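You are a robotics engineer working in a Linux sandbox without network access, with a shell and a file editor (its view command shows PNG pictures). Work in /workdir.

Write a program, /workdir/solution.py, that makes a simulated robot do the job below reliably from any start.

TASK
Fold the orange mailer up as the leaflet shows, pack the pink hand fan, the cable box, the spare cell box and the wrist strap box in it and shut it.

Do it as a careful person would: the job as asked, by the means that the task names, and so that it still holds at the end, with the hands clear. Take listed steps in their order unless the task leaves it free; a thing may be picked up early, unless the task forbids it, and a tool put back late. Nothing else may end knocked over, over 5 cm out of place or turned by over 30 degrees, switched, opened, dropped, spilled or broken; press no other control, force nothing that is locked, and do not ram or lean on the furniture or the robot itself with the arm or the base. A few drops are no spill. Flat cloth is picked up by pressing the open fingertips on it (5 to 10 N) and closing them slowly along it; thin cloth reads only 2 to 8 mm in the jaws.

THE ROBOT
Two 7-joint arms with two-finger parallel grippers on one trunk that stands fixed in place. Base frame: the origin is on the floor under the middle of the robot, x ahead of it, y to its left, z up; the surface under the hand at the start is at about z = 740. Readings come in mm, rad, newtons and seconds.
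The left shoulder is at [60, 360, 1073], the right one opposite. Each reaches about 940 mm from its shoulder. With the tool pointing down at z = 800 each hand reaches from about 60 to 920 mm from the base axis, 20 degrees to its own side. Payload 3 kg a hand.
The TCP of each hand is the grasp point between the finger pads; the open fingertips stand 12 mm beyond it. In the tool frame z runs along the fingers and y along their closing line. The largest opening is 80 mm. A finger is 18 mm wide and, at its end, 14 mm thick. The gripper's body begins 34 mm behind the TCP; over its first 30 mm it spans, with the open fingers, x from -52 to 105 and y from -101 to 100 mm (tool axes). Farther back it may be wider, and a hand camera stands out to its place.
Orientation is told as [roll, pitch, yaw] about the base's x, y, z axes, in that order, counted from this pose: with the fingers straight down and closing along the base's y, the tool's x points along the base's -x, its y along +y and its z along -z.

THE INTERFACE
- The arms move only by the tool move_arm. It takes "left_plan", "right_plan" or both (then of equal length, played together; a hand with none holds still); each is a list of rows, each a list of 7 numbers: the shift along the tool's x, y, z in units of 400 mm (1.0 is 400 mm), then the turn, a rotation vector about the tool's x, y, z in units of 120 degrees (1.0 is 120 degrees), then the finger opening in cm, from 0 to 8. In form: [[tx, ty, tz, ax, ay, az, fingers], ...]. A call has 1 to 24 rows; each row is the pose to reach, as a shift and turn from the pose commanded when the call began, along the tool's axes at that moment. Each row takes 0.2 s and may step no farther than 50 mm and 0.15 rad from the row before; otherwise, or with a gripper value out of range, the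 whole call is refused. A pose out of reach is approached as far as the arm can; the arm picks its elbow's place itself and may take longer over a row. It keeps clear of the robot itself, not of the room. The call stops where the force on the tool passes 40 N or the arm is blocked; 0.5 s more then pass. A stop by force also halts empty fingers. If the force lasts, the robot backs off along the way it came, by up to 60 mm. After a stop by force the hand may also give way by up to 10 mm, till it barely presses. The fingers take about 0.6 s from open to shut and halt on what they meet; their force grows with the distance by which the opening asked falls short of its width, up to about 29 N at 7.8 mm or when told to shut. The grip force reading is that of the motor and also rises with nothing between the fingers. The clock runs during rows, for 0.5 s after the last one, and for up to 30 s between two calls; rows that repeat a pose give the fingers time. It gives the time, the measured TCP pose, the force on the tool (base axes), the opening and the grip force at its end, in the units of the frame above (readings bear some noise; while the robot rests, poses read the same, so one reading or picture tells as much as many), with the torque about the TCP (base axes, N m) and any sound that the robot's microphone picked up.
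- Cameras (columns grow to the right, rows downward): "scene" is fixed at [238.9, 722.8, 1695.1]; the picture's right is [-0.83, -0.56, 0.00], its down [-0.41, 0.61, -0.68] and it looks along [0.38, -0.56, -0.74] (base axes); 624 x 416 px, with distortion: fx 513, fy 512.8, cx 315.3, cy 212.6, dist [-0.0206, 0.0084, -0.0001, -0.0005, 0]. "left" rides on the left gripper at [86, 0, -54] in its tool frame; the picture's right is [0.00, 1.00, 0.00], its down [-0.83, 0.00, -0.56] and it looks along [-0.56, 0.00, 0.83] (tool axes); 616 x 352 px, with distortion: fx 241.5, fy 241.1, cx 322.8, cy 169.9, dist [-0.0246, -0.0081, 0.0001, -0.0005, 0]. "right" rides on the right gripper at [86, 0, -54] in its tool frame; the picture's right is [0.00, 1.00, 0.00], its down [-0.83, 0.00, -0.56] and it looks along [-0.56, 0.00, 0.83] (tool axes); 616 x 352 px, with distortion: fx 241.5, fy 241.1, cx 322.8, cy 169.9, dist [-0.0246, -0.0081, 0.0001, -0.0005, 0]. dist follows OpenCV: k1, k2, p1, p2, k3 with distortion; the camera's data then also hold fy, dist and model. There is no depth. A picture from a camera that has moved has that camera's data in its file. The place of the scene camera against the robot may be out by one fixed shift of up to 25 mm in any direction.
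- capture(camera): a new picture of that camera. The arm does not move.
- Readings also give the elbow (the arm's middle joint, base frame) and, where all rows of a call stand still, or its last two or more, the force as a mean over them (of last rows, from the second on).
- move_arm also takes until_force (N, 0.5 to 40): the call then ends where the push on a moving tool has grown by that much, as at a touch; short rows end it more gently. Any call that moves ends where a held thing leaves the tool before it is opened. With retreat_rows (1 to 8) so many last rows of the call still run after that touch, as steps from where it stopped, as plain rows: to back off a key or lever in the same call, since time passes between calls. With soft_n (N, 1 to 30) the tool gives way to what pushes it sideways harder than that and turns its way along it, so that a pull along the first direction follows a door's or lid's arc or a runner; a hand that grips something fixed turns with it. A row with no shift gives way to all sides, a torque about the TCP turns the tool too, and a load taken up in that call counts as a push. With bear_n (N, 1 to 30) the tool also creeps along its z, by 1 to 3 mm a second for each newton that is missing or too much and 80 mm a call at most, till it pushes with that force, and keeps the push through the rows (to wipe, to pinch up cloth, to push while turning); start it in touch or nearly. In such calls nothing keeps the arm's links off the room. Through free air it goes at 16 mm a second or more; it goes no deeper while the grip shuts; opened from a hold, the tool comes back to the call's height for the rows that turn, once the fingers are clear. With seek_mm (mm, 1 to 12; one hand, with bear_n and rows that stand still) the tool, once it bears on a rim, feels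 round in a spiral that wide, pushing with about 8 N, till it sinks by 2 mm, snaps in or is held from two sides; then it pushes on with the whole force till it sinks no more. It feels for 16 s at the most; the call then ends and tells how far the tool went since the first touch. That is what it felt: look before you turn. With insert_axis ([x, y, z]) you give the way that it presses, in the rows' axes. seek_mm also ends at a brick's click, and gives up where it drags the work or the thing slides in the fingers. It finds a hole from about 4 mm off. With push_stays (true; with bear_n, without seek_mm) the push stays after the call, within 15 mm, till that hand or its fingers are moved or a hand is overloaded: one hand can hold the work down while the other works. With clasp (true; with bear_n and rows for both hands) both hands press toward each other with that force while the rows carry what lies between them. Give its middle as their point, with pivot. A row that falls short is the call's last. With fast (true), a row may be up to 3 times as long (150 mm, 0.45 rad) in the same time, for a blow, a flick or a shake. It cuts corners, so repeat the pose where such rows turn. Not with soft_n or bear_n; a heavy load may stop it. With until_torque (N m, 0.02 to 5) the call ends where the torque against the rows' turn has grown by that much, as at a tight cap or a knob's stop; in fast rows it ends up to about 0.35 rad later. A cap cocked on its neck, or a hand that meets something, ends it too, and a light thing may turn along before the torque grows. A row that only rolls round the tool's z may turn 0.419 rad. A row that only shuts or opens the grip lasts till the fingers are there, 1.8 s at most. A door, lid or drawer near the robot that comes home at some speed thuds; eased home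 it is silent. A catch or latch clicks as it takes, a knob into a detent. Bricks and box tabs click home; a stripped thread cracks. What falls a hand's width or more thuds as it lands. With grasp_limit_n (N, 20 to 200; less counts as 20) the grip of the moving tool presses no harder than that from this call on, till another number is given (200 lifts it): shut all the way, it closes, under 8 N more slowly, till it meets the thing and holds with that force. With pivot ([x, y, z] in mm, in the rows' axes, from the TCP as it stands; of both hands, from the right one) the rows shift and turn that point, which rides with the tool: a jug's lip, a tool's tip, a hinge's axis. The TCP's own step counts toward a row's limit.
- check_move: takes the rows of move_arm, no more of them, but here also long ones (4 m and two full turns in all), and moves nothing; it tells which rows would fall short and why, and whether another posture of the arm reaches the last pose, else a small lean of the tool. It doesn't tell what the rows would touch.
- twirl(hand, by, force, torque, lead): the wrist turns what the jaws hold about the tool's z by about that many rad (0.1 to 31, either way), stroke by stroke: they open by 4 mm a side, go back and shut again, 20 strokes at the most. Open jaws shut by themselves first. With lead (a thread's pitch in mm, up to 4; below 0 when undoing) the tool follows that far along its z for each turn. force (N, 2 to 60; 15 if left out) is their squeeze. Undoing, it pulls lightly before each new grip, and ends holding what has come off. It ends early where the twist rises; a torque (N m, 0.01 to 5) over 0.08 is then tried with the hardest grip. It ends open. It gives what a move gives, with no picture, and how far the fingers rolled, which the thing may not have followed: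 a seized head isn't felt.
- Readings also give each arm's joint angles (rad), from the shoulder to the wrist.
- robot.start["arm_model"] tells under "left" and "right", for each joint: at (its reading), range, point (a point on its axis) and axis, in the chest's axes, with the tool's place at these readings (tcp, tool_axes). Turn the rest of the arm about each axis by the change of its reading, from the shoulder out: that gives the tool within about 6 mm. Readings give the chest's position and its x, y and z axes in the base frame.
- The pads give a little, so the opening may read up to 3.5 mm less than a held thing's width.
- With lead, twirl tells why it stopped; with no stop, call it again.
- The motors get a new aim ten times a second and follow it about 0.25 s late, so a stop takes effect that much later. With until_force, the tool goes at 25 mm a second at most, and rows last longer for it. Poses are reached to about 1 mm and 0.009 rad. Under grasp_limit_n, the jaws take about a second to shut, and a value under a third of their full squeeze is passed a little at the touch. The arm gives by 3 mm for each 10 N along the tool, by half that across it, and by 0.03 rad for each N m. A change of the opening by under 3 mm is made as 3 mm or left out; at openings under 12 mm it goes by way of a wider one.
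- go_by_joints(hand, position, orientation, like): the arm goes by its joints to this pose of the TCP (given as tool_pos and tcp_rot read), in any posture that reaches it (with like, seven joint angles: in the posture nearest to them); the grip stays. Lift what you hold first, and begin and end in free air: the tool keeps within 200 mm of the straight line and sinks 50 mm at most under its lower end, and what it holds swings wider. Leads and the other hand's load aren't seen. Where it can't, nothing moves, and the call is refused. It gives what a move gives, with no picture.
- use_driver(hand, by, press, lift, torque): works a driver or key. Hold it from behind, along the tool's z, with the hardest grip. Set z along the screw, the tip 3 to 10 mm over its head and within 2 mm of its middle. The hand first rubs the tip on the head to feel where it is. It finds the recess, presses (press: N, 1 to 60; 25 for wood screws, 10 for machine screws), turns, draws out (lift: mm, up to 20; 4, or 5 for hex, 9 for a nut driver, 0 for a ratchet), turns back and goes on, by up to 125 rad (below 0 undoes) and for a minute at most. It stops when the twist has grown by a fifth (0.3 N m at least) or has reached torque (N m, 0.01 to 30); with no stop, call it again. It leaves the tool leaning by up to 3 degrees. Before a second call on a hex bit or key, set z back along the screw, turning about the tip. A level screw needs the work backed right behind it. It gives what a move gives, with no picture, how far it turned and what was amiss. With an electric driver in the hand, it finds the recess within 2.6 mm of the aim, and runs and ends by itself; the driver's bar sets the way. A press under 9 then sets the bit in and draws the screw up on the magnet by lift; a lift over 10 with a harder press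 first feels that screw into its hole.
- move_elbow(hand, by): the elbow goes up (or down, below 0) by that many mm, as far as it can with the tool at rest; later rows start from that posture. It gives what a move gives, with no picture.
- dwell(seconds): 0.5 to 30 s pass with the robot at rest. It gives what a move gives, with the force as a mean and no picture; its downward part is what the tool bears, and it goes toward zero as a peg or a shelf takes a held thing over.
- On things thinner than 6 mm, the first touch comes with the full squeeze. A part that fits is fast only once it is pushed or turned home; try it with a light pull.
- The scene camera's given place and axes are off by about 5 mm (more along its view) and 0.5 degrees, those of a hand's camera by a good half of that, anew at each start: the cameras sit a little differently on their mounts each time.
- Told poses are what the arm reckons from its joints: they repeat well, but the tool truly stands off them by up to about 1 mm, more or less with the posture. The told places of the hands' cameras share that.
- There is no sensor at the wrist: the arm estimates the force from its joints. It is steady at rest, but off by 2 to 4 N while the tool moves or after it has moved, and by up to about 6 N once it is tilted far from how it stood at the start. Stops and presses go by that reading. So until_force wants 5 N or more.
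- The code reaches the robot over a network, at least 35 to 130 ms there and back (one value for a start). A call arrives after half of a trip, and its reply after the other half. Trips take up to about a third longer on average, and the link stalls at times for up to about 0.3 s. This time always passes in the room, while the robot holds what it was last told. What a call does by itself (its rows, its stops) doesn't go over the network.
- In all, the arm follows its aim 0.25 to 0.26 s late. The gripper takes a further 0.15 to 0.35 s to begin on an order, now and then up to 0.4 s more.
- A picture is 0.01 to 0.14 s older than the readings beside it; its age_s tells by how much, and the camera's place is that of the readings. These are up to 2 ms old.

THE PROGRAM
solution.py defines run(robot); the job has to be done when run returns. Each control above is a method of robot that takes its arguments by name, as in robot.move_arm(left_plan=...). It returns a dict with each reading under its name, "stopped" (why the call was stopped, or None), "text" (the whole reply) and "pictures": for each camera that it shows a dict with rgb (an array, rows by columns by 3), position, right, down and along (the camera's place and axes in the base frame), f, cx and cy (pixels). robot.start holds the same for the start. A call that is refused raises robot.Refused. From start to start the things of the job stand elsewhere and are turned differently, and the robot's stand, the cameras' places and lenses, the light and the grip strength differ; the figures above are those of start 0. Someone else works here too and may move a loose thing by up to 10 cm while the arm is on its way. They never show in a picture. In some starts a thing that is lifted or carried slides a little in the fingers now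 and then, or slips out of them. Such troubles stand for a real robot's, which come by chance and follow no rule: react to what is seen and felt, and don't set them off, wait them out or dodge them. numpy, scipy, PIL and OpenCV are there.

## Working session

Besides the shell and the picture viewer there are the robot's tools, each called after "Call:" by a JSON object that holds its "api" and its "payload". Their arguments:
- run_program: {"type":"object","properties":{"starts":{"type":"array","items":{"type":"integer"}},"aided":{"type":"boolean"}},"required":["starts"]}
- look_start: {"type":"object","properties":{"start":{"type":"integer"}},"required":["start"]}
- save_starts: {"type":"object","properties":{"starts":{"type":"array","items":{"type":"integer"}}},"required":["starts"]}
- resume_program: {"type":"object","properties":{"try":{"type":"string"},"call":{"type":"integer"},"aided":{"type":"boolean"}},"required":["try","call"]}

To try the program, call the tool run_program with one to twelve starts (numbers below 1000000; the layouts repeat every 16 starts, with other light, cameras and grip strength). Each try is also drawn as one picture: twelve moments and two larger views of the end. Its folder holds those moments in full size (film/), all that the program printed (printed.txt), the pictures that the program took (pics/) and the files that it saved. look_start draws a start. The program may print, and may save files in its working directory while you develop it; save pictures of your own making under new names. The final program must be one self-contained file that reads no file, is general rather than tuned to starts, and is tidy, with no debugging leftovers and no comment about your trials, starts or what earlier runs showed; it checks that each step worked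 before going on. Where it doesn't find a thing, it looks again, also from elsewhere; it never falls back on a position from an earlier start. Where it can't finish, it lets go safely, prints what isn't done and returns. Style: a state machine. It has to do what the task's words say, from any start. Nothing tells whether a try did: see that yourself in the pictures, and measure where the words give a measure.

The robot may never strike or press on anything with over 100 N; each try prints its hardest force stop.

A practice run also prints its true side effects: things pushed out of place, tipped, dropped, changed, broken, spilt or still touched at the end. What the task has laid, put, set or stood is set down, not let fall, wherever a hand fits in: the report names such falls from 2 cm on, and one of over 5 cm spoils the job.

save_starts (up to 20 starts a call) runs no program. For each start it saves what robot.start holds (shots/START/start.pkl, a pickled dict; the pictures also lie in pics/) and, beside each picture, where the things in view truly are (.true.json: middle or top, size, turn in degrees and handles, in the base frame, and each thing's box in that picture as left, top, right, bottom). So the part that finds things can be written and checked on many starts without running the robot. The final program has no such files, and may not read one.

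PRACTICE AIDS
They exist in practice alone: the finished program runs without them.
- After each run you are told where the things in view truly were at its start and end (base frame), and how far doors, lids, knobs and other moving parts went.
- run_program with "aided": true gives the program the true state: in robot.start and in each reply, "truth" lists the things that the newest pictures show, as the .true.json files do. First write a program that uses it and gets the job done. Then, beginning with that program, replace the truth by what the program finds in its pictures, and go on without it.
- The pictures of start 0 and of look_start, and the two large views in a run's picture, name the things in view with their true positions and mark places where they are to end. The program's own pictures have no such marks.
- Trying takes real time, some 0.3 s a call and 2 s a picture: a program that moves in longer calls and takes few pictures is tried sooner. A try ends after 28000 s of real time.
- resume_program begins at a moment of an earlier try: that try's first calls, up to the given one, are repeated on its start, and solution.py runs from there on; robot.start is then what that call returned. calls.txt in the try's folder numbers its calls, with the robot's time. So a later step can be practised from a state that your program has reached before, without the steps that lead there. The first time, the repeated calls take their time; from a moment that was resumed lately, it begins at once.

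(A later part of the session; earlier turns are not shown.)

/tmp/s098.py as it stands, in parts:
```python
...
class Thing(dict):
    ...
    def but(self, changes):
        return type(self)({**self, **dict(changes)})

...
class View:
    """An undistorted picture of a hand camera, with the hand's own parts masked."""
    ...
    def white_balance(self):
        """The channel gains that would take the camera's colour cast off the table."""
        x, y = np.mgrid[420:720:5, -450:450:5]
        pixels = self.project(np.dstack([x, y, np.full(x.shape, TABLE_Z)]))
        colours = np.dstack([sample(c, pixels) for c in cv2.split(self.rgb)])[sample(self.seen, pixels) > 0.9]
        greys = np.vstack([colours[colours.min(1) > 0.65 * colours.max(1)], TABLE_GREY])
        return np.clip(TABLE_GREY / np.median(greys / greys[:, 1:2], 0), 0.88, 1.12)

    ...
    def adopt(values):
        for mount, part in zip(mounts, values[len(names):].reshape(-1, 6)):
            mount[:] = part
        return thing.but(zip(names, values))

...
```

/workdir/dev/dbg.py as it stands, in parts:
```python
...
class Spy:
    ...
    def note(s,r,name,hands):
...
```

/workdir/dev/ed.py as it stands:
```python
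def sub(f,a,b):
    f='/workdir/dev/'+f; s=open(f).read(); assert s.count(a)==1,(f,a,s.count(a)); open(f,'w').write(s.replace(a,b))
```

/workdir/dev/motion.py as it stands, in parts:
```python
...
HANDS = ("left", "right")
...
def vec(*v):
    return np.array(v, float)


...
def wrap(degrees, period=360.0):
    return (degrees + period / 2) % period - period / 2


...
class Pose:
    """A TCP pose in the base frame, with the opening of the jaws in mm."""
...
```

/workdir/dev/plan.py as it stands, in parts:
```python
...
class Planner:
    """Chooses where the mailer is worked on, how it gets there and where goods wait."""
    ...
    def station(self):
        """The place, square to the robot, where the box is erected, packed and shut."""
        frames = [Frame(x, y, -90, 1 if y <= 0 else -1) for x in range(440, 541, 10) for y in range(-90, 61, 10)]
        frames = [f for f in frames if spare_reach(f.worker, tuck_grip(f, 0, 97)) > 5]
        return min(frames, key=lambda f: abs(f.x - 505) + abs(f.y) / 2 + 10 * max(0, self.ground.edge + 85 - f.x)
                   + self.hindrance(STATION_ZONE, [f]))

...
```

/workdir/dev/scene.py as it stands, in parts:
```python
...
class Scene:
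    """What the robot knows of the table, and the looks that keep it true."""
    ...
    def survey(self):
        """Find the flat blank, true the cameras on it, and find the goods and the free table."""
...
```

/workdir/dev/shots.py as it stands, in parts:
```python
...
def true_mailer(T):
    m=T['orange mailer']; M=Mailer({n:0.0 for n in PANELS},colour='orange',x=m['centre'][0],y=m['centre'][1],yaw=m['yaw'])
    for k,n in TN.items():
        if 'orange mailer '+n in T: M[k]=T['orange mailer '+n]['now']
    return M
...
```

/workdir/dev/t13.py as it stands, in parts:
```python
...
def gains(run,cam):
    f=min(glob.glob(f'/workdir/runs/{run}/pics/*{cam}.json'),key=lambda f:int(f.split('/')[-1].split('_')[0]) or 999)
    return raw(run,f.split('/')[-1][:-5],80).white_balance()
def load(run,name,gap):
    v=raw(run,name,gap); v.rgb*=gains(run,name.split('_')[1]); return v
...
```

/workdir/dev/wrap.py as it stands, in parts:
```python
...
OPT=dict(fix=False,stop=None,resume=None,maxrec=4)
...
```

```bash
cd /workdir; cp dev/old/solution_087.py solution.py; head -c 1500 runs/102_start303/calls.txt; echo; grep -c . runs/102_start303/calls.txt; ls runs/102_start303; cut -c1-110 runs/102_start303/printed.txt
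```

```text
1 2.5 s move_arm
2 2.6 s capture
3 2.7 s capture
4 6.0 s move_arm
5 6.0 s capture
6 6.1 s capture
7 9.3 s move_arm
8 9.4 s capture
9 9.5 s capture
10 22.2 s move_arm
11 23.6 s go_by_joints
12 25.0 s move_arm
13 27.4 s go_by_joints
14 28.6 s move_arm
15 29.6 s move_arm
16 29.6 s capture
17 29.7 s capture
18 33.0 s move_arm
19 33.1 s capture
20 34.1 s move_arm
21 36.5 s move_arm
22 37.5 s move_arm
23 39.7 s move_arm
24 41.5 s move_arm
25 42.7 s move_arm
26 43.8 s move_arm
27 46.2 s move_arm
28 51.2 s move_arm
29 52.2 s move_arm
30 64.7 s dwell
31 67.5 s move_arm
32 69.8 s move_arm
33 72.3 s move_arm
34 73.5 s move_arm
35 76.8 s go_by_joints
36 78.0 s move_arm
37 78.8 s go_by_joints
38 79.9 s move_arm
39 80.0 s capture
40 80.1 s capture
41 83.7 s move_arm
42 83.8 s capture
43 85.7 s move_arm
44 87.2 s move_arm
45 92.0 s move_arm
46 93.8 s move_arm
47 95.4 s move_arm
48 97.0 s move_arm
49 99.4 s move_arm
50 100.4 s go_by_joints
51 101.4 s move_arm
52 101.5 s capture
53 101.6 s capture
54 105.2 s move_arm
55 105.2 s capture
56 106.3 s move_arm
57 108.7 s move_arm
58 109.7 s move_arm
59 111.9 s move_arm
60 113.7 s move_arm
61 114.8 s move_arm
62 115.8 s move_arm
63 118.0 s move_arm
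64 122.6 s move_arm
65 126.2 s dwell
66 128.3 s move_arm
67 129.9 s move_arm
68 132.9 s move_arm
69 133.9 s move_arm
70 134.0 s capture
71 134.1 s capture
72 137.6 s move_arm
73 137.8 s capture
74 139.7 s move_arm
75 141.3 s move_arm
76 144.0 s move_arm
77 145.6 s move_arm
78 147.2 s move_arm
79 148.8 s 
1318
calls.txt
film
film.png
pics
printed.txt
solution.py
Backing off: stopped in row 15 (left hand): the force on the tool passed its limit at 48 N (the readings are f
Backing off: stopped in row 2 (right hand): the force on the tool passed its limit at 42 N (the readings are f
Backing off: stopped in row 11 (right hand): the force on the tool passed its limit at 42 N (the readings are 
Backing off: stopped in row 2 (right hand): the force on the tool passed its limit at 41 N (the readings are f
Backing off: stopped in row 2 (right hand): the force on the tool passed its limit at 42 N (the readings are f
Backing off: stopped in row 11 (right hand): the force on the tool passed its limit at 42 N (the readings are 
Backing off: stopped in row 2 (right hand): the force on the tool passed its limit at 41 N (the readings are f
Backing off: stopped in row 12 (right hand): the force on the tool passed its limit at 43 N (the readings are 
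Backing off: stopped in row 7 (left hand): the force on the tool passed its limit at 59 N (the readings are fr
Backing off: stopped in row 10 (right hand): the force on the tool passed its limit at 47 N (the readings are 
Backing off: stopped in row 10 (right hand): the force on the tool passed its limit at 45 N (the readings are 
Backing off: stopped in row 1 (right hand): the force on the tool passed its limit at 40 N (the readings are f
Backing off: stopped in row 11 (right hand): the force on the tool passed its limit at 44 N (the readings are 
Backing off: the mailer has been moved
Backing off: the mailer has been moved
Backing off: the mailer has been moved
Backing off: the mailer has been moved
Backing off: stopped in row 6 (right hand): the force on the tool passed its limit at 56 N (the readings are f
Backing off: stopped in row 6 (right hand): the force on the tool passed its limit at 48 N (the readings are f
Backing off: stopped in row 6 (right hand): the force on the tool passed its limit at 62 N (the readings are f
Backing off: stopped in row 6 (right hand): the force on the tool passed its limit at 57 N (the readings are f
Not done: the mailer is not folded up, the hand fan is not packed, the spare cell box is not packed, the cable
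```

View /workdir/runs/102_start303/film.png

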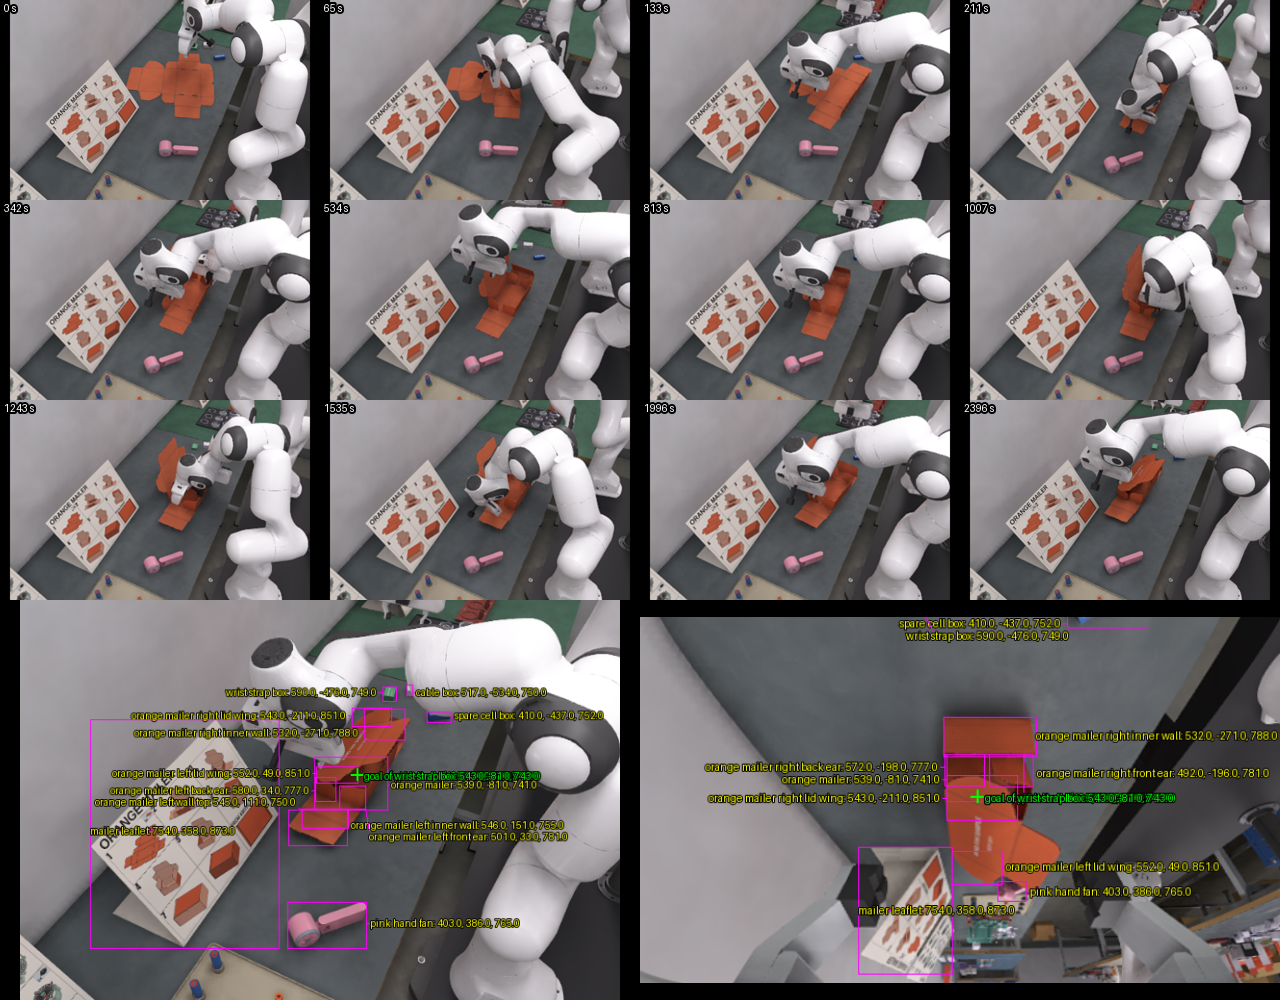

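```bash
cd /workdir; cmp solution.py dev/old/solution_087.py; cat dev/wrap.py dev/dbg.py dev/use dev/s; cat dev/probe_clampB.py
```

```text
"debug wrapper: logs calls and truth, saves views and job states"
import sys,time,json
sys.path.insert(0,'/workdir/dev')
import job as J, scene as S, motion
from dbg import *
from shots import true_mailer,fine_mailer,NAMES,TN
from functools import partial
OPT=dict(fix=False,stop=None,resume=None,maxrec=4)
def nm(k): return short(TN[k])
class DScene(S.Scene):
    def view(s,hand):
        spy=s.arms.robot; r=spy.capture(camera=hand); p=dict(r['pictures'][hand]); s.fresh=getattr(s,'fresh',set())|{t['name'] for t in r.get('truth') or []}; t=s.arms.pose(hand)
        pickle.dump(dict({k:v for k,v in p.items() if k!='rgb'},png=cv2.imencode('.png',p['rgb'])[1],cam=hand,T=dict(spy.T),fresh={t['name'] for t in r.get('truth') or []},tool=(t.p,t.R,t.gap),mount=s.mounts[hand].copy(),tag=sys._getframe(1).f_code.co_name if 'views_from' not in (sys._getframe(1).f_code.co_name,sys._getframe(2).f_code.co_name) else '',state=spy.state,
            mailer=dict(s.mailer or {}),expected=getattr(s,'exp',None)),open(f'view{spy.n:03d}.pkl','wb'))
        v=S.View(p,t,s.mounts[hand])
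        if hand not in s.gains: s.gains[hand]=v.white_balance()
        v.rgb*=s.gains[hand]; return v
    def track(s,expected):
        s.exp=dict(expected); s.fresh=set(); spy=s.arms.robot
        vf=s.views_from; keep=[]; s.views_from=lambda p:keep.append(vf(p)) or keep[-1]
        try: super().track(expected)
        finally: s.exp=None; del s.views_from
        m=s.mailer; o=f"  seen {m['x']:.0f},{m['y']:.0f},{m['yaw']:.0f} agree {S.agreement(sum(keep,[]),m,30):.2f} "
        if 'orange mailer' in spy.T:
            t=true_mailer(spy.T); t.update({k:np.nan for k in TN if 'orange mailer '+TN[k] not in s.fresh}); e=[m['x']-t['x'],m['y']-t['y'],wrap(m['yaw']-t['yaw'])]
            o+='err %.1f,%.1f,%.1f '%tuple(e)+' '.join(f"{nm(k)}={m[k]:.0f}/{t[k]:.0f}" for k in TN if k in expected or abs(m[k]-t[k])>12)
            if OPT['fix']:
                if np.hypot(*e[:2])>3.5 or abs(e[2])>1.5: m.update({k:t[k] for k in S.PLACE}); o+=' FIXPOSE'
                for k in TN:
                    if (m[k] or k in expected) and abs(m[k]-t[k])>14: m[k]=t[k]; o+=' FIX'+nm(k)
        else: o+=' '.join(f"{nm(k)}={m[k]:.0f}" for k in expected)
        for n,g in s.packed.items(): o+=f" {n[:4]}{np.round(m.frame().local(g.frame().origin)[:2]).astype(int).tolist()}" if 'pack' in spy.state or 'stow' in spy.state else ''
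        print(o,file=spy.f,flush=True)
import pack
_c=pack.carry_to
def carry_to(arms,hand,frame,pose):
    _c(arms,hand,frame,pose); DJob.me.scene.view(hand)
pack.carry_to=carry_to
import cv2
class DJob(J.Job):
    def __init__(s,robot):
        super().__init__(robot); s.scene=DScene(s.arms); DJob.me=s
    def run(s,state):
        spy=s.arms.robot; rec=0
        while state:
            name=getattr(state,'func',state).__name__; a=getattr(state,'args',())
            label=name+(f"({getattr(a[0],'name',a[0])})" if a else '')
            if name=='choose':
                sc=s.scene; pickle.dump(dict(scene={k:v for k,v in vars(sc).items() if k!='arms'},job={k:v for k,v in vars(s).items() if k not in('arms','scene','tries')},aim=s.arms.aim),open(f'state{spy.n:03d}.pkl','wb'))
            elif name!='check': print(f"## {spy.n} {label} t={s.arms.reading['clock']:.0f}",file=spy.f,flush=True)
            if name not in('check','choose'): spy.state=label
            if OPT['stop'] and label.startswith(OPT['stop']): return
            try: state=state()
            except (StepFailed,spy.Refused) as e:
                print(f'## FAIL {label}: {e}',file=spy.f,flush=True); print('FAIL',label,str(e)[:70]); state=s.recover; rec+=1
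                if rec>OPT['maxrec']: return
        print('## end',spy.n,file=spy.f,flush=True)
def run(robot):
    spy=Spy(robot); spy.Refused=robot.Refused; spy.state=''; job=DJob(spy)
    if OPT['resume']:
        tr,n=OPT['resume']; d=pickle.load(open(f'/workdir/runs/{tr}/state{n:03d}.pkl','rb')); spy.n=n
        vars(job.scene).update(d['scene']); vars(job).update(d['job']); job.arms.aim=d['aim']
        sh=OPT.get('shift',(0,0)); job.scene.mailer=job.scene.mailer.moved(sh); job.scene.packed={k:g.moved(sh) for k,g in job.scene.packed.items()}
        return job.run(job.choose)
    job.run(job.survey)
import numpy as np
from motion import *
import shape
SH={'left ':'L','right ':'R','outer wall':'out','inner wall':'in','wall top':'top','front ear':'fe','back ear':'be','front wall':'F','back wall':'B','lid wing':'w','tuck flap':'tuck','orange mailer ':''}
def short(n):
    for a,b in SH.items(): n=n.replace(a,b)
    return n
LIM=[[-2.86,2.86],[-1.73,1.73],[-2.86,2.86],[0.105,3.037],[-2.86,2.86],[-0.576,3.124],[-3.648,2.077]]
STD=('clock','left_','right_','chest','left joints allow','right joints allow','stops so far')
def swivel(r,h):
    "elbow's angle out of the upright plane through shoulder and wrist; >0 outward"
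    import kin
    P=kin.fk(h,r[h+'_joint angles'],True)[2]; a=unit(P[4]-P[0]); e=P[3]-P[0]; side=unit(np.cross(a,UP))*MIRROR[h]; up=unit(UP-a*a[2])
    return np.degrees(np.arctan2(e@side,e@up))
class Spy:
    """wraps robot: logs each call to log.txt, keeps truth"""
    def __init__(s,robot):
        s.r=robot; s.start=robot.start; s.T={}; s.A={}; s.n=0; s.f=open('log.txt','w'); s.tag=''; s.M=None; s.lastM=''; s.warn=''; s.quiet=False; s.last=robot.start; s.note(robot.start,'start',HANDS)
    def note(s,r,name,hands):
        ch=[]
        for t in r.get('truth') or []:
            s.T[t['name']]=t
            if 'now' in t:
                k=short(t['name'])
                if abs(t['now']-s.A.get(k,0))>0.9: ch.append(f"{k}={t['now']:.0f}"); s.A[k]=t['now']
        o=f"{s.n} {s.tag} "; s.tag=''
        m=s.T.get('orange mailer')
        if m: s.M=Frame(*m['centre'][:2],m['yaw'])
        if name=='capture':
            if ch: print(o+'cap '+' '.join(ch),file=s.f,flush=True)
            return
        M=s.M or Frame(0,0,0)
        for h in hands:
            o+=f"{h[0]}{np.round(M.local(r[h+'_tool_pos']),1).tolist()}F{np.round(r[h+'_contact_force']@M.axes).astype(int).tolist()}g{r[h+'_grip_width']:.{int(7<r[h+'_grip_width']<13)}f} "
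        if m:
            ms=f"M{[int(v) for v in m['centre']]}{m['yaw']:.0f}t{m['tilt']} ".replace('742]','741]')
            if ms!=s.lastM: o+=ms; s.lastM=ms
        o+=' '.join(sorted(ch))+s.warn; s.warn=''
        for h in hands:
            for i,q in enumerate(r[h+'_joint angles']):
                lo,hi=LIM[i]
                if min(q-lo,hi-q)<0.12 or (i==2 and abs(q)>1.7): o+=f' {h[0]}J{i+1}={q:.2f}'
        for h in hands:
            w=swivel(r,h)
            if abs(w)>12: o+=f' {h[0]}sw{w:.0f}'
        if not 'jf' in vars(s): s.jf=open('joints.txt','w')
        print(s.n,*[f"{h[0]} {np.round(r[h+'_joint angles'],2).tolist()} {swivel(r,h):.0f}" for h in HANDS],file=s.jf,flush=True)
        o+=' '.join(' !'+l[:150] for l in r['text'].split('\n') if l and not l.startswith(STD))
        print(o.replace(', ',','),file=s.f,flush=True)
    def __getattr__(s,name):
        def call(**kw):
            if name=='move_arm': s.clear(kw)
            r=getattr(s.r,name)(**kw); s.n+=1
            if 'left_tool_pos' in r: s.last=r
            if name!='check_move': s.note(r,name,[h for h in HANDS if h+'_plan' in kw or kw.get('hand')==h] or HANDS)
            return r
        return call
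    def frame(s):
        m=s.T['orange mailer']; return Frame(*m['centre'][:2],m['yaw'])
    def clear(s,kw):
        n=len(kw.get('left_plan') or kw.get('right_plan')); best=(1e9,''); low=(1e9,''); sp=1e9
        for i in sorted(set(list(range(0,n,2))+[n-1])):
            P={}
            for h in HANDS:
                R=Rotation.from_euler('xyz',s.last[h+'_tcp_rot']).as_matrix()@TOOL_DOWN; p=np.array(s.last[h+'_tool_pos']); g=s.last[h+'_grip_width']
                if h+'_plan' in kw:
                    w=np.array(kw[h+'_plan'][i]); p=p+R@w[:3]*400; R=R@Rotation.from_rotvec(w[3:6]*np.radians(120)).as_matrix(); g=w[6]*10
                    low=min(low,shape.lowest(Pose(p,R,g))); sp=min(sp,spare_reach(h,Pose(p,R,g)))
                P[h]=Pose(p,R,g)
            best=min(best,shape.between(P['left'],P['right']))
        if best[0]<15: s.warn+=f' HH{best[0]:.0f}:{best[1]}'
        if low[0]<12: s.warn+=f' LOW{low[0]:.0f}:{low[1]}'
        if sp<25: s.warn+=f' REACH{sp:.0f}'
import pickle,os
class DArms(Arms):
    """keeps the aims per call so that a try can be resumed at any moment"""
    def __init__(s,spy,tr=None,call=0):
        super().__init__(spy); s.base=call; s.hist={}
        f=f'/workdir/runs/{tr}/aims.pkl'
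        if tr and os.path.exists(f):
            s.hist={k:v for k,v in pickle.load(open(f,'rb')).items() if k<=call}
            if s.hist: s.aim={h:Pose(*v) for h,v in s.hist[max(s.hist)].items()}
    def _play(s,rows,options):
        r=super()._play(rows,options)
        s.hist[s.base+s.robot.n]={h:(a.p,a.R,a.gap) for h,a in s.aim.items()}
        pickle.dump(s.hist,open('aims.pkl','wb'))
        return r
#!/bin/bash
# make solution.py the debug wrapper with the given options
cat > /workdir/solution.py <<EE
import sys
sys.path.insert(0,'/workdir/dev')
from wrap import run,OPT
OPT.update($1)
EE
#!/bin/bash
# state summary of the runs of the last call (or of run prefix $1); only notable looks are shown
cd /workdir; n=${1:-$(ls runs|tail -1|cut -c1-3)}; for d in runs/${n}*; do echo "== $d"; python - $d <<'P'
import sys,re
o=''
for l in open(sys.argv[1]+'/log.txt'):
    if l.startswith('## '): o+=' | '+re.sub(r' t=\d+','',l[3:].strip()).replace('raise_flap','flap').replace('move_mailer','mv').replace('turn_','').replace('lock_side','lock').replace('hand fan','fan').replace('spare cell box','cell').replace('cable box','cable').replace('wrist strap box','strap').replace('clear_away','park')[:95]
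    elif l.startswith('  seen'):
        e=re.search(r'err (\S+)',l)
        if e and max(abs(float(v)) for v in e.group(1).split(','))>2.2: o+=' ERR'+e.group(1)
        for k,a,b in re.findall(r'(\w+)=(-?\d+)/(-?\d+)',l):
            if abs(int(a)-int(b))>10 or k in('Rw','Lw') and int(b)<85 or k=='lid' and int(a)>20: o+=f' {k}={a}/{b}'
        e=re.search(r'agree (\S+)',l)
        if e and float(e.group(1))<0.93: o+=' A'+e.group(1)
print(o)
P
done
import sys
sys.path.insert(0,'/workdir/dev')
from motion import *
def run(robot):
    arms=Arms(robot); h='right'; P=arms.pose(h).opened(14); arms.aim[h]=P
    T=lambda:print([(t['name'][14:],t.get('now',t['centre'])) for t in robot.capture(camera='left')['truth'] if t['name'] in('orange mailer','orange mailer back wall','orange mailer front wall')]); T()
    rng=np.random.default_rng(0); out={k:[] for k in 'ABC'}
    for i in range(1):
        k='B'; Q=P.moved(rng.uniform(-.3,.3,3)*(i>2)); end=Q.moved((0.37*toward_shoulder(h,Q)-UP)*9-UP)
        try:
            if k=='A': arms.jaws(h,0); arms.bear_down(h,Q.moved(-UP).opened(0),9)
            if k=='B': arms.bear_down(h,Q.moved(-UP),3); arms.jaws(h,0); arms.go(h,end.opened(0),step=2)
            if k=='C': arms.bear_down(h,Q.moved(-UP).opened(5),9); arms.jaws(h,0)
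            arms.wait(1)
            out[k].append(f"{arms.force(h)[2]:.0f}@{arms.pose(h).p[2]-P.p[2]:.1f}")
        except StepFailed as e: out[k].append('STOP'+'/'.join(re.findall(r'\d+',str(e))))
        with suppress(StepFailed): arms.jaws(h,14)
        arms.go(h,P,step=3); arms.true_aims(); arms.go(h,P,step=3)
    for k in out: print(k,*out[k])
    T()
```

```bash
cd /workdir; for d in runs/087_start* runs/088_start* runs/102_start*; do echo -n "$(basename $d) $(grep -c . $d/calls.txt): "; sed -E 's/Backing off: stopped in row ([0-9]+) \((l|r).*limit at ([0-9]+) N.*/\2\1@\3/; s/Backing off: //' $d/printed.txt | cut -c1-22 | tr '\n' '|' | cut -c1-150; echo; done
```

```text
087_start201 623: l6@40|l6@40|l7@40|r6@51|r6@51|

087_start202 511: 
087_start203 536: 
087_start204 541: 
087_start205 607: the edge slipped off t|l3@40|l1@40|l3@40|l3@40|

087_start206 516: 
087_start207 629: stopped in row 12 (rig|stopped in row 4 (righ|

087_start208 509: 
087_start212 580: the hand can't get at |

087_start213 523: 
088_start16004 616: stopped in row 5 (righ|l2@40|l5@40|

088_start16005 550: the edge slipped off t|

088_start16009 517: l3@40|

088_start16012 724: r6@51|r6@66|stopped in row 17 (rig|stopped in row 5 (righ|stopped in row 16 (rig|

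088_start16013 513: 
088_start16015 557: l5@40|l4@40|

088_start8001 522: the edge slipped off t|

088_start8002 508: 
088_start8003 508: 
088_start8006 574: the edge slipped off t|r9@40|

088_start8007 497: 
088_start8008 566: r7@43|r3@64|

102_start300 555: 
102_start301 613: l3@40|l2@40|l2@40|

102_start302 514: 
102_start303 1318: l15@48|r2@42|r11@42|r2@41|r2@42|r11@42|r2@41|r12@43|l7@59|r10@47|r10@45|r1@40|r11@44|the mailer has been mo|the mailer has been mo|the mailer has been

102_start304 553: r5@45|

102_start305 517: 
102_start306 548: r2@40|

102_start307 618: r6@43|r11@40|

102_start308 746: r1@40|r1@40|r4@42|r5@41|r6@49|l4@40|

102_start309 603: the edge slipped off t|r5@44|

102_start310 525: 
102_start311 605: the edge slipped off t|r2@40|l11@40|l5@40|
```

```bash
cd /workdir; cat > dev/timeline.py <<'EOF'
"compact timeline of a try's calls: n moves, captures (c), dwells (D secs), joints (J), elbow (E)"
import sys
L=[l.split() for l in open(f'/workdir/runs/{sys.argv[1]}/calls.txt')]
lo,hi=(int(sys.argv[2]),int(sys.argv[3])) if len(sys.argv)>2 else (0,10**6)
o='';m=0;t=0
for n,tt,_,name in L:
    n=int(n);d=float(tt)-t;t=float(tt)
    if not lo<=n<=hi: continue
    if name=='move_arm': m+=1;continue
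    if m:o+=f' {m}';m=0
    o+={'capture':'c','go_by_joints':'J','move_elbow':f'E@{n}','dwell':f' D{d:.0f}@{n}'}[name]
print(o)
EOF
python dev/timeline.py 102_start303; cat dev/latch.py
```

```text
 1cc 1cc 1cc 1J 1J 2cc 1c 10 D12@30 4J 1J 1cc 1c 7J 1cc 1c 9 D4@65 4cc 1c 8J 1J 1cc 3c 1c 9J 1cc 1c 7 D4@116 7 D12@124 3cc 1J 1cc 1c 1E@138 7 D9@146 3 D9@150 6E@157 2cc 2J 1J 1cc 1c 1E@173 7 D9@181 3 D9@185 6E@192 2cc 2J 2cc 1c 1E@207 11 D3@219 1c 13J 1J 2cc 1J 1cc 1c 1E@250 15J 1J 1J 2cc 1J 1cc 1c 1E@283 14J 1J 1J 2cc 1J 1cc 2c 7cc 1J 1cc 1c 1E@332 15J 1J 1J 2cc 1J 1cc 1c 1E@365 15J 1J 1J 2cc 1J 1cc 2c 7cc 2J 1J 1cc 1c 1E@418 14J 1J 1J 2cc 1J 1cc 1c 1E@450 15J 1J 1J 2cc 1J 1cc 2c 7cc 2J 1J 1cc 1c 1E@503 14J 1J 1J 2cc 1J 1cc 1c 1E@535 101J 1J 1J 2cc 1J 1cc 2c 7cc 2J 1J 1cc 1c 1E@674 7 D9@682 3 D9@686 6E@693 2cc 2J 2cc 1c 1E@708 7 D9@716 3 D9@720 6E@727 2cc 2J 2cc 1c 1E@742 7 D8@750 3 D9@754 6E@761 2cc 2J 1J 1cc 1c 1E@777 7 D9@785 3 D9@789 6E@796 2cc 2J 1J 1cc 1c 1E@812 7 D8@820 3 D9@824 6E@831 2cc 2J 1J 1cc 1c 1E@847 14J 1J 1J 1J 1cc 1J 1cc 1c 1E@880 7 D9@888 3 D9@892 6E@899 2cc 2J 1J 1cc 1c 1E@915 58E@974 2cc 2J 1J 1cc 1c 1E@990 7 D9@998 3 D9@1002 6E@1009 2cc 2J 1J 1cc 1c 1E@1025 14J 1J 1J 1J 1cc 1J 1cc 1c 1E@1058 7 D9@1066 3 D9@1070 6E@1077 2cc 2J 1J 1J 1J 1cc 1c 1E@1097 7 D9@1105 3 D9@1109 6E@1116 2cc 2J 1J 1J 1J 1cc 1c 1E@1136 10J 1J 1cc 1J 1cc 1c 11J 1cc 1J 1cc 1c 6J 1cc 1J 1cc 2c 6J 1cc 1J 1cc 1c 7cc 2cc 2c 7cc 2cc 2c 8cc 2cc 2c 8cc 2cc 2c 8cc 2cc 2c 8cc 2cc
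import glob,re,sys
for f in sorted(sum([glob.glob(f'/workdir/runs/{a}*/log.txt') for a in sys.argv[1:]],[])):
    A={};st='';o='';on=False
    for l in open(f):
        if l.startswith('## '): 
            st=l; on=False; done=False
            continue
        A.update({k:int(v) for k,v in re.findall(r' (\w+)=(-?\d+)(?= |$)',l)})
        m=re.search(r'lock_side\((-?1)\)',st)
        if not m or done: continue
        S,h=('R','r') if m[1]=='1' else ('L','l')
        p=re.search(h+r'\[(\S+?),\S+?,(\S+?)\]F\[\S+?,\S+?,(\S+?)\]g(\d+)',l)
        if not p: continue
        if not on and 98<abs(float(p[1]))<112 and float(p[2])<53: on=True; o+=f'\n   {S} B{A.get("B")}:'; last=None; n0=int(l.split()[0])
        if on:
            s=f'{A.get(S+"top")}/{A.get(S+"in")}'+('P' if int(p[3])>12 else '')
            if s!=last: o+=' '+s
            last=s
            if 'click' in l: o+=f' CLICK@{int(l.split()[0])-n0}'; done=True
    print(f.split('/')[-2],o)
```

```bash
cd /workdir; cat dev/t24.py; sed -n 1,75p dev/sight.py
```

```text
"believed mailer place at each look, from the camera places"
import json,glob,sys,numpy as np
for d in sorted(sum((glob.glob(f'/workdir/runs/{p}*') for p in sys.argv[1:]),[])):
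    J=[(int(f.split('/')[-1].split('_')[0]),json.load(open(f))) for f in glob.glob(d+'/pics/*.json')]; J.sort(key=lambda t:t[0]); o=[];last=None
    for (n,a),(m,b) in zip(J,J[1:]):
        if m==n+1 and abs(a['along'][1]-.76)<.02 and abs(b['along'][1]+.76)<.02:
            y=round((a['position'][1]+b['position'][1])/2)
            if last is None or abs(y-last)>2: o.append(f'{n}:{y}'); last=y
    print(d.split('/')[-1],' '.join(o))
import cv2
from scipy import ndimage
from model import *
# ---------------------------------------------------------------- seeing

ANGLE_SPREAD = 20.0                          # how far a crease may be off its guess, degrees
TABLE_GREY = vec(0.95, 1.0, 1.015)


def hull(pixels):
    return cv2.convexHull(pixels.astype(np.float32), returnPoints=False).ravel()


def sample(image, pixels, outside=0.0, order=1):
    return ndimage.map_coordinates(image, [pixels[..., 1], pixels[..., 0]], order=order, cval=outside)


class View:
    """An undistorted picture of a hand camera, with the hand's own parts masked."""

    def __init__(self, picture, tool, mount):
        self.focal, self.centre = vec(picture["f"], picture["fy"]), vec(picture["cx"], picture["cy"])
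        lens = np.vstack([np.column_stack([np.diag(self.focal), self.centre]), UP])
        rgb = cv2.undistort(np.ascontiguousarray(picture["rgb"]), lens, np.array(picture["dist"]))
        self.rgb = cv2.GaussianBlur(rgb.astype(np.float32), (0, 0), 0.7)
        self.position = np.array(picture["position"], float)
        self.axes = np.column_stack([picture[name] for name in ("right", "down", "along")])
        self.mount, self.tints = mount, {}
        half = tool.gap / 2
        finger = vec((half - 5, 17), (half + 20, 17), (half + 36, -34), (half - 12, -34))
        parts = [slab(finger * (s, 1), -14, 14)[:, [2, 0, 1]] for s in SIDES]
        parts.append(slab(rectangle(-25, 25, -150, 150), -50, -30))
        self.seen = 1 - self.draw([part @ tool.R.T + tool.p for part in parts])

    def project(self, points):
        local = ((points - self.position) @ self.axes - self.mount[:3]) @ cv2.Rodrigues(np.radians(self.mount[3:]))[0]
        return local[..., :2] / np.maximum(local[..., 2:], 10) * self.focal + self.centre

    def on_plane(self, pixel, height):
        ray = self.axes @ np.r_[(pixel - self.centre) / self.focal, 1]
        return self.position + ray * (TABLE_Z + height - self.position[2]) / min(ray[2], -1e-3)

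    def draw(self, solids):
        image = np.zeros(self.rgb.shape[:2], np.float32)
        for pixels in map(self.project, solids):
            cv2.fillConvexPoly(image, np.round(pixels[hull(pixels)] * 8).astype(np.int32), 1.0, shift=3)
        return image

    def ignore(self, things):
        self.seen = self.seen * (1 - self.draw([solid for thing in things for solid in thing.solids()]))
        return self

    def centred(self, thing, spot):
        """The thing, shifted so that the middle of its outline is seen at the spot."""
        rows, columns = np.nonzero(self.draw(thing.solids()) * self.seen)
        if not len(rows):
            return thing
        return thing.moved(spot - self.on_plane(vec(columns.mean(), rows.mean()), spot[2] - TABLE_Z))

    def shows(self, thing):
        return sample(self.seen, self.project(np.vstack(thing.solids()))).min() > 0.5

    def white_balance(self):
        """The channel gains that would take the camera's colour cast off the table."""
        x, y = np.mgrid[420:720:5, -450:450:5]
        pixels = self.project(np.dstack([x, y, np.full(x.shape, TABLE_Z)]))
        colours = np.dstack([sample(c, pixels) for c in cv2.split(self.rgb)])[sample(self.seen, pixels) > 0.9]
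        greys = np.vstack([colours[colours.min(1) > 0.65 * colours.max(1)], TABLE_GREY])
        return np.clip(TABLE_GREY / np.median(greys / greys[:, 1:2], 0), 0.88, 1.12)

    def tint(self, colour):
        """About 1 where a pixel has that colour and 0 on the grey table."""
        if colour not in self.tints:
            r, g, b = cv2.split(self.rgb)
            if colour == "pale":
```

```bash
cd /workdir; cat dev/shots.py | head -45; ls runs/102_start303/pics | sort -n | head -24 | tr '\n' ' '; cat runs/102_start303/pics/$(ls runs/102_start303/pics | sort -n | grep json | sed -n 5p)
```

```text
import pickle,glob,cv2,numpy as np
def shots(run):
    A=pickle.load(open(f'/workdir/runs/{run}/aims.pkl','rb')); out=[]
    for f in sorted(glob.glob(f'/workdir/runs/{run}/shot*.pkl')):
        p=pickle.load(open(f,'rb')); p['n']=int(f[-7:-4]); p['aim']=A[max(k for k in A if k<=p['n'])]; out.append(p)
    return out
def sheet(ims,cols,sc=1,out='/workdir/v/m.png'):
    ims=[cv2.resize(i,None,fx=sc,fy=sc,interpolation=cv2.INTER_AREA) for i in ims]
    while len(ims)%cols: ims.append(ims[0]*0)
    cv2.imwrite(out,np.vstack([np.hstack(ims[k:k+cols]) for k in range(0,len(ims),cols)])[...,::-1])
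from sight import *
NAMES={'hand fan':'pink hand fan'}
TN={'front':'front wall','back':'back wall','lid':'lid','tuck':'tuck flap'}
for s,w in ((1,'right'),(-1,'left')):
    TN.update({('front ear',s):w+' front ear',('back ear',s):w+' back ear',('wing',s):w+' lid wing',('outer',s):w+' outer wall',('rim',s):w+' wall top',('inner',s):w+' inner wall'})
def true_mailer(T):
    m=T['orange mailer']; M=Mailer({n:0.0 for n in PANELS},colour='orange',x=m['centre'][0],y=m['centre'][1],yaw=m['yaw'])
    for k,n in TN.items():
        if 'orange mailer '+n in T: M[k]=T['orange mailer '+n]['now']
    return M
def fine_mailer(T):
    "pose from all flat panel centres"
    M=true_mailer(T); loc={'front':(0,-106.5),'back':(0,106.5),'lid':(0,211.35)}
    for s in SIDES: loc.update({('outer',s):(s*150.8,0),('rim',s):(s*191.7,0),('inner',s):(s*232.2,0)})
    A=[(0,0)];B=[T['orange mailer']['centre'][:2]]
    for k,v in loc.items():
        if 'orange mailer '+TN[k] in T: A.append(v); B.append(T['orange mailer '+TN[k]]['centre'][:2])
    A=np.array(A)@[1,1j]; B=np.array(B)@[1,1j]; r=((B-B.mean())*np.conj(A-A.mean())).sum(); r/=abs(r); t=B.mean()-r*A.mean()
    return M.but(dict(x=t.real,y=t.imag,yaw=np.degrees(np.angle(r))))
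def view(p,mounts):
    h=p['cam']; return View(p,Pose(*p['aim'][h]),mounts[h])
def overlay(v,things):
    im=np.ascontiguousarray((v.rgb*(0.5+0.5*v.seen[...,None])).astype(np.uint8))
    for t in things:
        if t is None: continue
        for px in map(v.project,t.solids()): cv2.polylines(im,[np.round(px[hull(px)]*8).astype(np.int32)],True,(255,255,0),1,cv2.LINE_AA,3)
    return im
def G(p):
    import os,t13; return 1 if os.environ.get('NOWB') else t13.gains(p['run'],p['cam'])
def views(run,pred=lambda p:True):
    out=[]
    for f in sorted(glob.glob(f'/workdir/runs/{run}/view*.pkl')):
        p=pickle.load(open(f,'rb')); p['n']=int(f.split('view')[-1][:-4]); p['run']=f.split('/')[-2]
        if pred(p): p['rgb']=cv2.imdecode(p['png'],1); p['v']=View(p,Pose(*p['tool']),p['mount']); p['M']=Mailer(p['mailer']); out.append(p); p['v'].rgb*=G(p)
    return out
000_left.json 000_left.png 000_right.json 000_right.png 000_scene.json 000_scene.png 002_right.json 002_right.png 003_left.json 003_left.png 006_right.json 006_right.png 007_left.json 007_left.png 009_right.json 009_right.png 010_left.json 010_left.png 019_right.json 019_right.png 020_left.json 020_left.png 023_right.json 023_right.png {"position": [311.9, 229.0, 1135.3], "right": [-0.001, 1.0, -0.0008], "down": [0.8259, 0.0012, 0.5637], "along": [0.5637, -0.0001, -0.8259], "f": 241.5, "cx": 322.8, "cy": 169.9, "fy": 241.1, "dist": [-0.0246, -0.0081, 0.0001, -0.0005, 0], "model": "radial", "age_s": 0.026}
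```

```bash
cd /workdir/dev; grep -q "def adopt" wrap.py || cat > /tmp/e2.py <<'EOF'
import sys; sys.path.insert(0,'/workdir/dev')
from ed import sub
sub('wrap.py','''def run(robot):
''','''def adopt(tr):
    "the survey of an unaided try, made again offline from its pictures"
    import glob
    f=f'/workdir/runs/{tr}/survey.pkl'
    if not os.path.exists(f):
        sc=S.Scene(None); vs=[]
        for j in [j for j in sorted(glob.glob(f'/workdir/runs/{tr}/pics/0*.json')) if '/000' not in j][:6]:
            p=json.load(open(j)); p['rgb']=cv2.imread(j[:-4]+'png')[...,::-1]; h=j.split('_')[-1][:-5]
            R=np.column_stack([p[k] for k in('right','down','along')])@np.array([[0,1,0],[-.8261,0,-.5635],[-.5635,0,.8261]])
            v=S.View(p,Pose(p['position']-R@vec(86,0,-54),R,80),sc.mounts[h]); sc.gains.setdefault(h,v.white_balance()); v.rgb*=sc.gains[h]; vs.append(v)
        sc.wide_views=lambda:vs; sc.survey(); del sc.wide_views
        pickle.dump(({k:v for k,v in vars(sc).items() if k not in('arms','viewpoints')},J.Planner(sc).station()),open(f,'wb'))
    return pickle.load(open(f,'rb'))
def run(robot):
''')
sub('wrap.py','''    job.run(job.survey)
''','''    if OPT.get('adopt'):
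        tr,spy.n=OPT['adopt']; d,job.station=adopt(tr); vars(job.scene).update(d)
        for c in('scene',*HANDS): spy.note(robot.capture(camera=c),'capture',HANDS)
        job.scene.mailer=true_mailer(spy.T).but(OPT.get('known',{})); job.scene.latched=set(OPT.get('latched',()))
        return job.run(job.check)
    job.run(job.survey)
''')
EOF
grep -q "def adopt" wrap.py || python /tmp/e2.py; python -c "
import wrap
d,s=wrap.adopt('102_start303'); print(d['mounts'],s.x,s.y,s.yaw,s.side,d['goods'].keys())"; cd ..; dev/use "adopt=('102_start303',193),maxrec=2,stop='lock_side(-1)',known={'front':85,'back':85}"
```

```text
{'left': array([-1.9159494 , -1.15527109,  3.73502503,  0.0722392 ,  0.09415183,
        0.26317914]), 'right': array([-1.52272168,  1.44811069,  1.79916889, -0.10509036, -0.31542024,
       -0.00639493])} 450 -70 -90 1 dict_keys(['hand fan', 'spare cell box', 'cable box', 'wrist strap box'])
```

Call:
{"api": "resume_program", "payload": {"try": "102_start303", "call": 193, "aided": true}}

```text
start 303: the program ran to its end; ended at 633 s after 133 calls; force stops 3, the hardest at 49 N; side effects: sample box front is still touched; sample box right side is still touched; sample box right inner is still touched; picture: runs/103_start303/film.png
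truly, at the start (base frame, mm): orange mailer middle [503.0, -149.0, 741.0], turned -70.0 degrees; pink hand fan middle [370.0, 306.0, 765.0], turned 25.0 degrees; orange mailer inside top [507.0, -148.0, 743.0], turned -70.0 degrees; cable box middle [517.0, -534.0, 750.0], turned 19.0 degrees; spare cell box middle [410.0, -437.0, 752.0], turned -143.0 degrees; wrist strap box middle [590.0, -476.0, 749.0], turned -78.0 degrees; orange mailer left outer wall middle [451.0, -8.0, 741.0], turned to 0.0 degrees (shut 90.0, open 0.0); orange mailer left wall top middle [436.0, 30.0, 741.0], turned to 0.0 degrees (shut 90.0, open 0.0); orange mailer left back ear middle [553.0, 20.0, 741.0], turned to 0.0 degrees (shut 90.0, open 0.0); orange mailer right front ear middle [454.0, -319.0, 741.0], turned to -0.0 degrees (shut 90.0, open 0.0); orange mailer left front ear middle [355.0, -54.0, 741.0], turned to -0.0 degrees (shut 90.0, open 0.0); orange mailer left inner wall middle [422.0, 68.0, 741.0], turned to 0.0 degrees (shut 90.0, open 0.0); orange mailer back wall middle [603.0, -112.0, 741.0], turned to -0.0 degrees (shut 90.0, open 0.0); orange mailer right inner wall middle [585.0, -367.0, 741.0], turned to 0.0 degrees (shut 90.0, open 0.0); orange mailer right wall top middle [571.0, -329.0, 741.0], turned to 0.0 degrees (shut 90.0, open 0.0); orange mailer front wall middle [404.0, -187.0, 741.0], turned to 0.0 degrees (shut 90.0, open 0.0)
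truly, at the end (base frame, mm): orange mailer middle [449.0, -49.0, 742.0], turned -92.0 degrees; pink hand fan middle [403.0, 386.0, 765.0], turned 50.0 degrees; orange mailer inside top [453.0, -49.0, 743.0], turned -92.0 degrees; cable box middle [517.0, -534.0, 750.0], turned 19.0 degrees; spare cell box middle [410.0, -437.0, 752.0], turned -143.0 degrees; wrist strap box middle [590.0, -476.0, 749.0], turned -78.0 degrees; orange mailer right inner wall middle [446.0, -132.0, 799.0], turned to 108.7 degrees (shut 90.0, open 0.0); orange mailer right outer wall middle [446.0, -163.0, 780.0], turned to 89.5 degrees (shut 90.0, open 0.0); orange mailer right wall top middle [446.0, -162.0, 820.0], turned to 22.6 degrees (shut 90.0, open 0.0); orange mailer left front ear middle [413.0, 63.0, 778.0], turned to 87.0 degrees (shut 90.0, open 0.0); orange mailer right front ear middle [408.0, -158.0, 779.0], turned to 89.6 degrees (shut 90.0, open 0.0); orange mailer right back ear middle [492.0, -160.0, 784.0], turned to 89.5 degrees (shut 90.0, open 0.0); orange mailer front wall middle [379.0, -47.0, 779.0], turned to 89.0 degrees (shut 90.0, open 0.0); orange mailer left outer wall middle [453.0, 102.0, 742.0], turned to 0.2 degrees (shut 90.0, open 0.0); orange mailer left back ear middle [499.0, 66.0, 784.0], turned to 78.5 degrees (shut 90.0, open 0.0); orange mailer back wall middle [526.0, -51.0, 778.0], turned to 76.9 degrees (shut 90.0, open 0.0)
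truly, parts that move: orange mailer left outer wall turns from 90 (shut) to 0 (open) degrees: 0 at the start, 0 to 0.4 on the way, 0.2 at the end; orange mailer left wall top turns from 90 (shut) to 0 (open) degrees: 0 at the start, 0 to 0.6 on the way, 0 at the end; orange mailer left back ear turns from 90 (shut) to 0 (open) degrees: 0 at the start, -23 to 140 on the way, 78.5 at the end; orange mailer right front ear turns from 90 (shut) to 0 (open) degrees: -0 at the start, -13 to 145 on the way, 89.6 at the end; orange mailer left front ear turns from 90 (shut) to 0 (open) degrees: -0 at the start, -13 to 148 on the way, 87 at the end; orange mailer left inner wall turns from 90 (shut) to 0 (open) degrees: 0 at the start, 0 to 0 on the way, -0 at the end; orange mailer back wall turns from 90 (shut) to 0 (open) degrees: -0 at the start, -0 to 145.8 on the way, 76.9 at the end; orange mailer right inner wall turns from 90 (shut) to 0 (open) degrees: 0 at the start, 0 to 108.7 on the way, 108.7 at the end
FAIL lock_side(1) stopped in row 4 (right hand): the force on the tool passed its limit 
FAIL lock_side(1) stopped in row 18 (right hand): the force on the tool passed its limit
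FAIL lock_side(1) stopped in row 2 (left hand): the force on the tool passed its limit a
```

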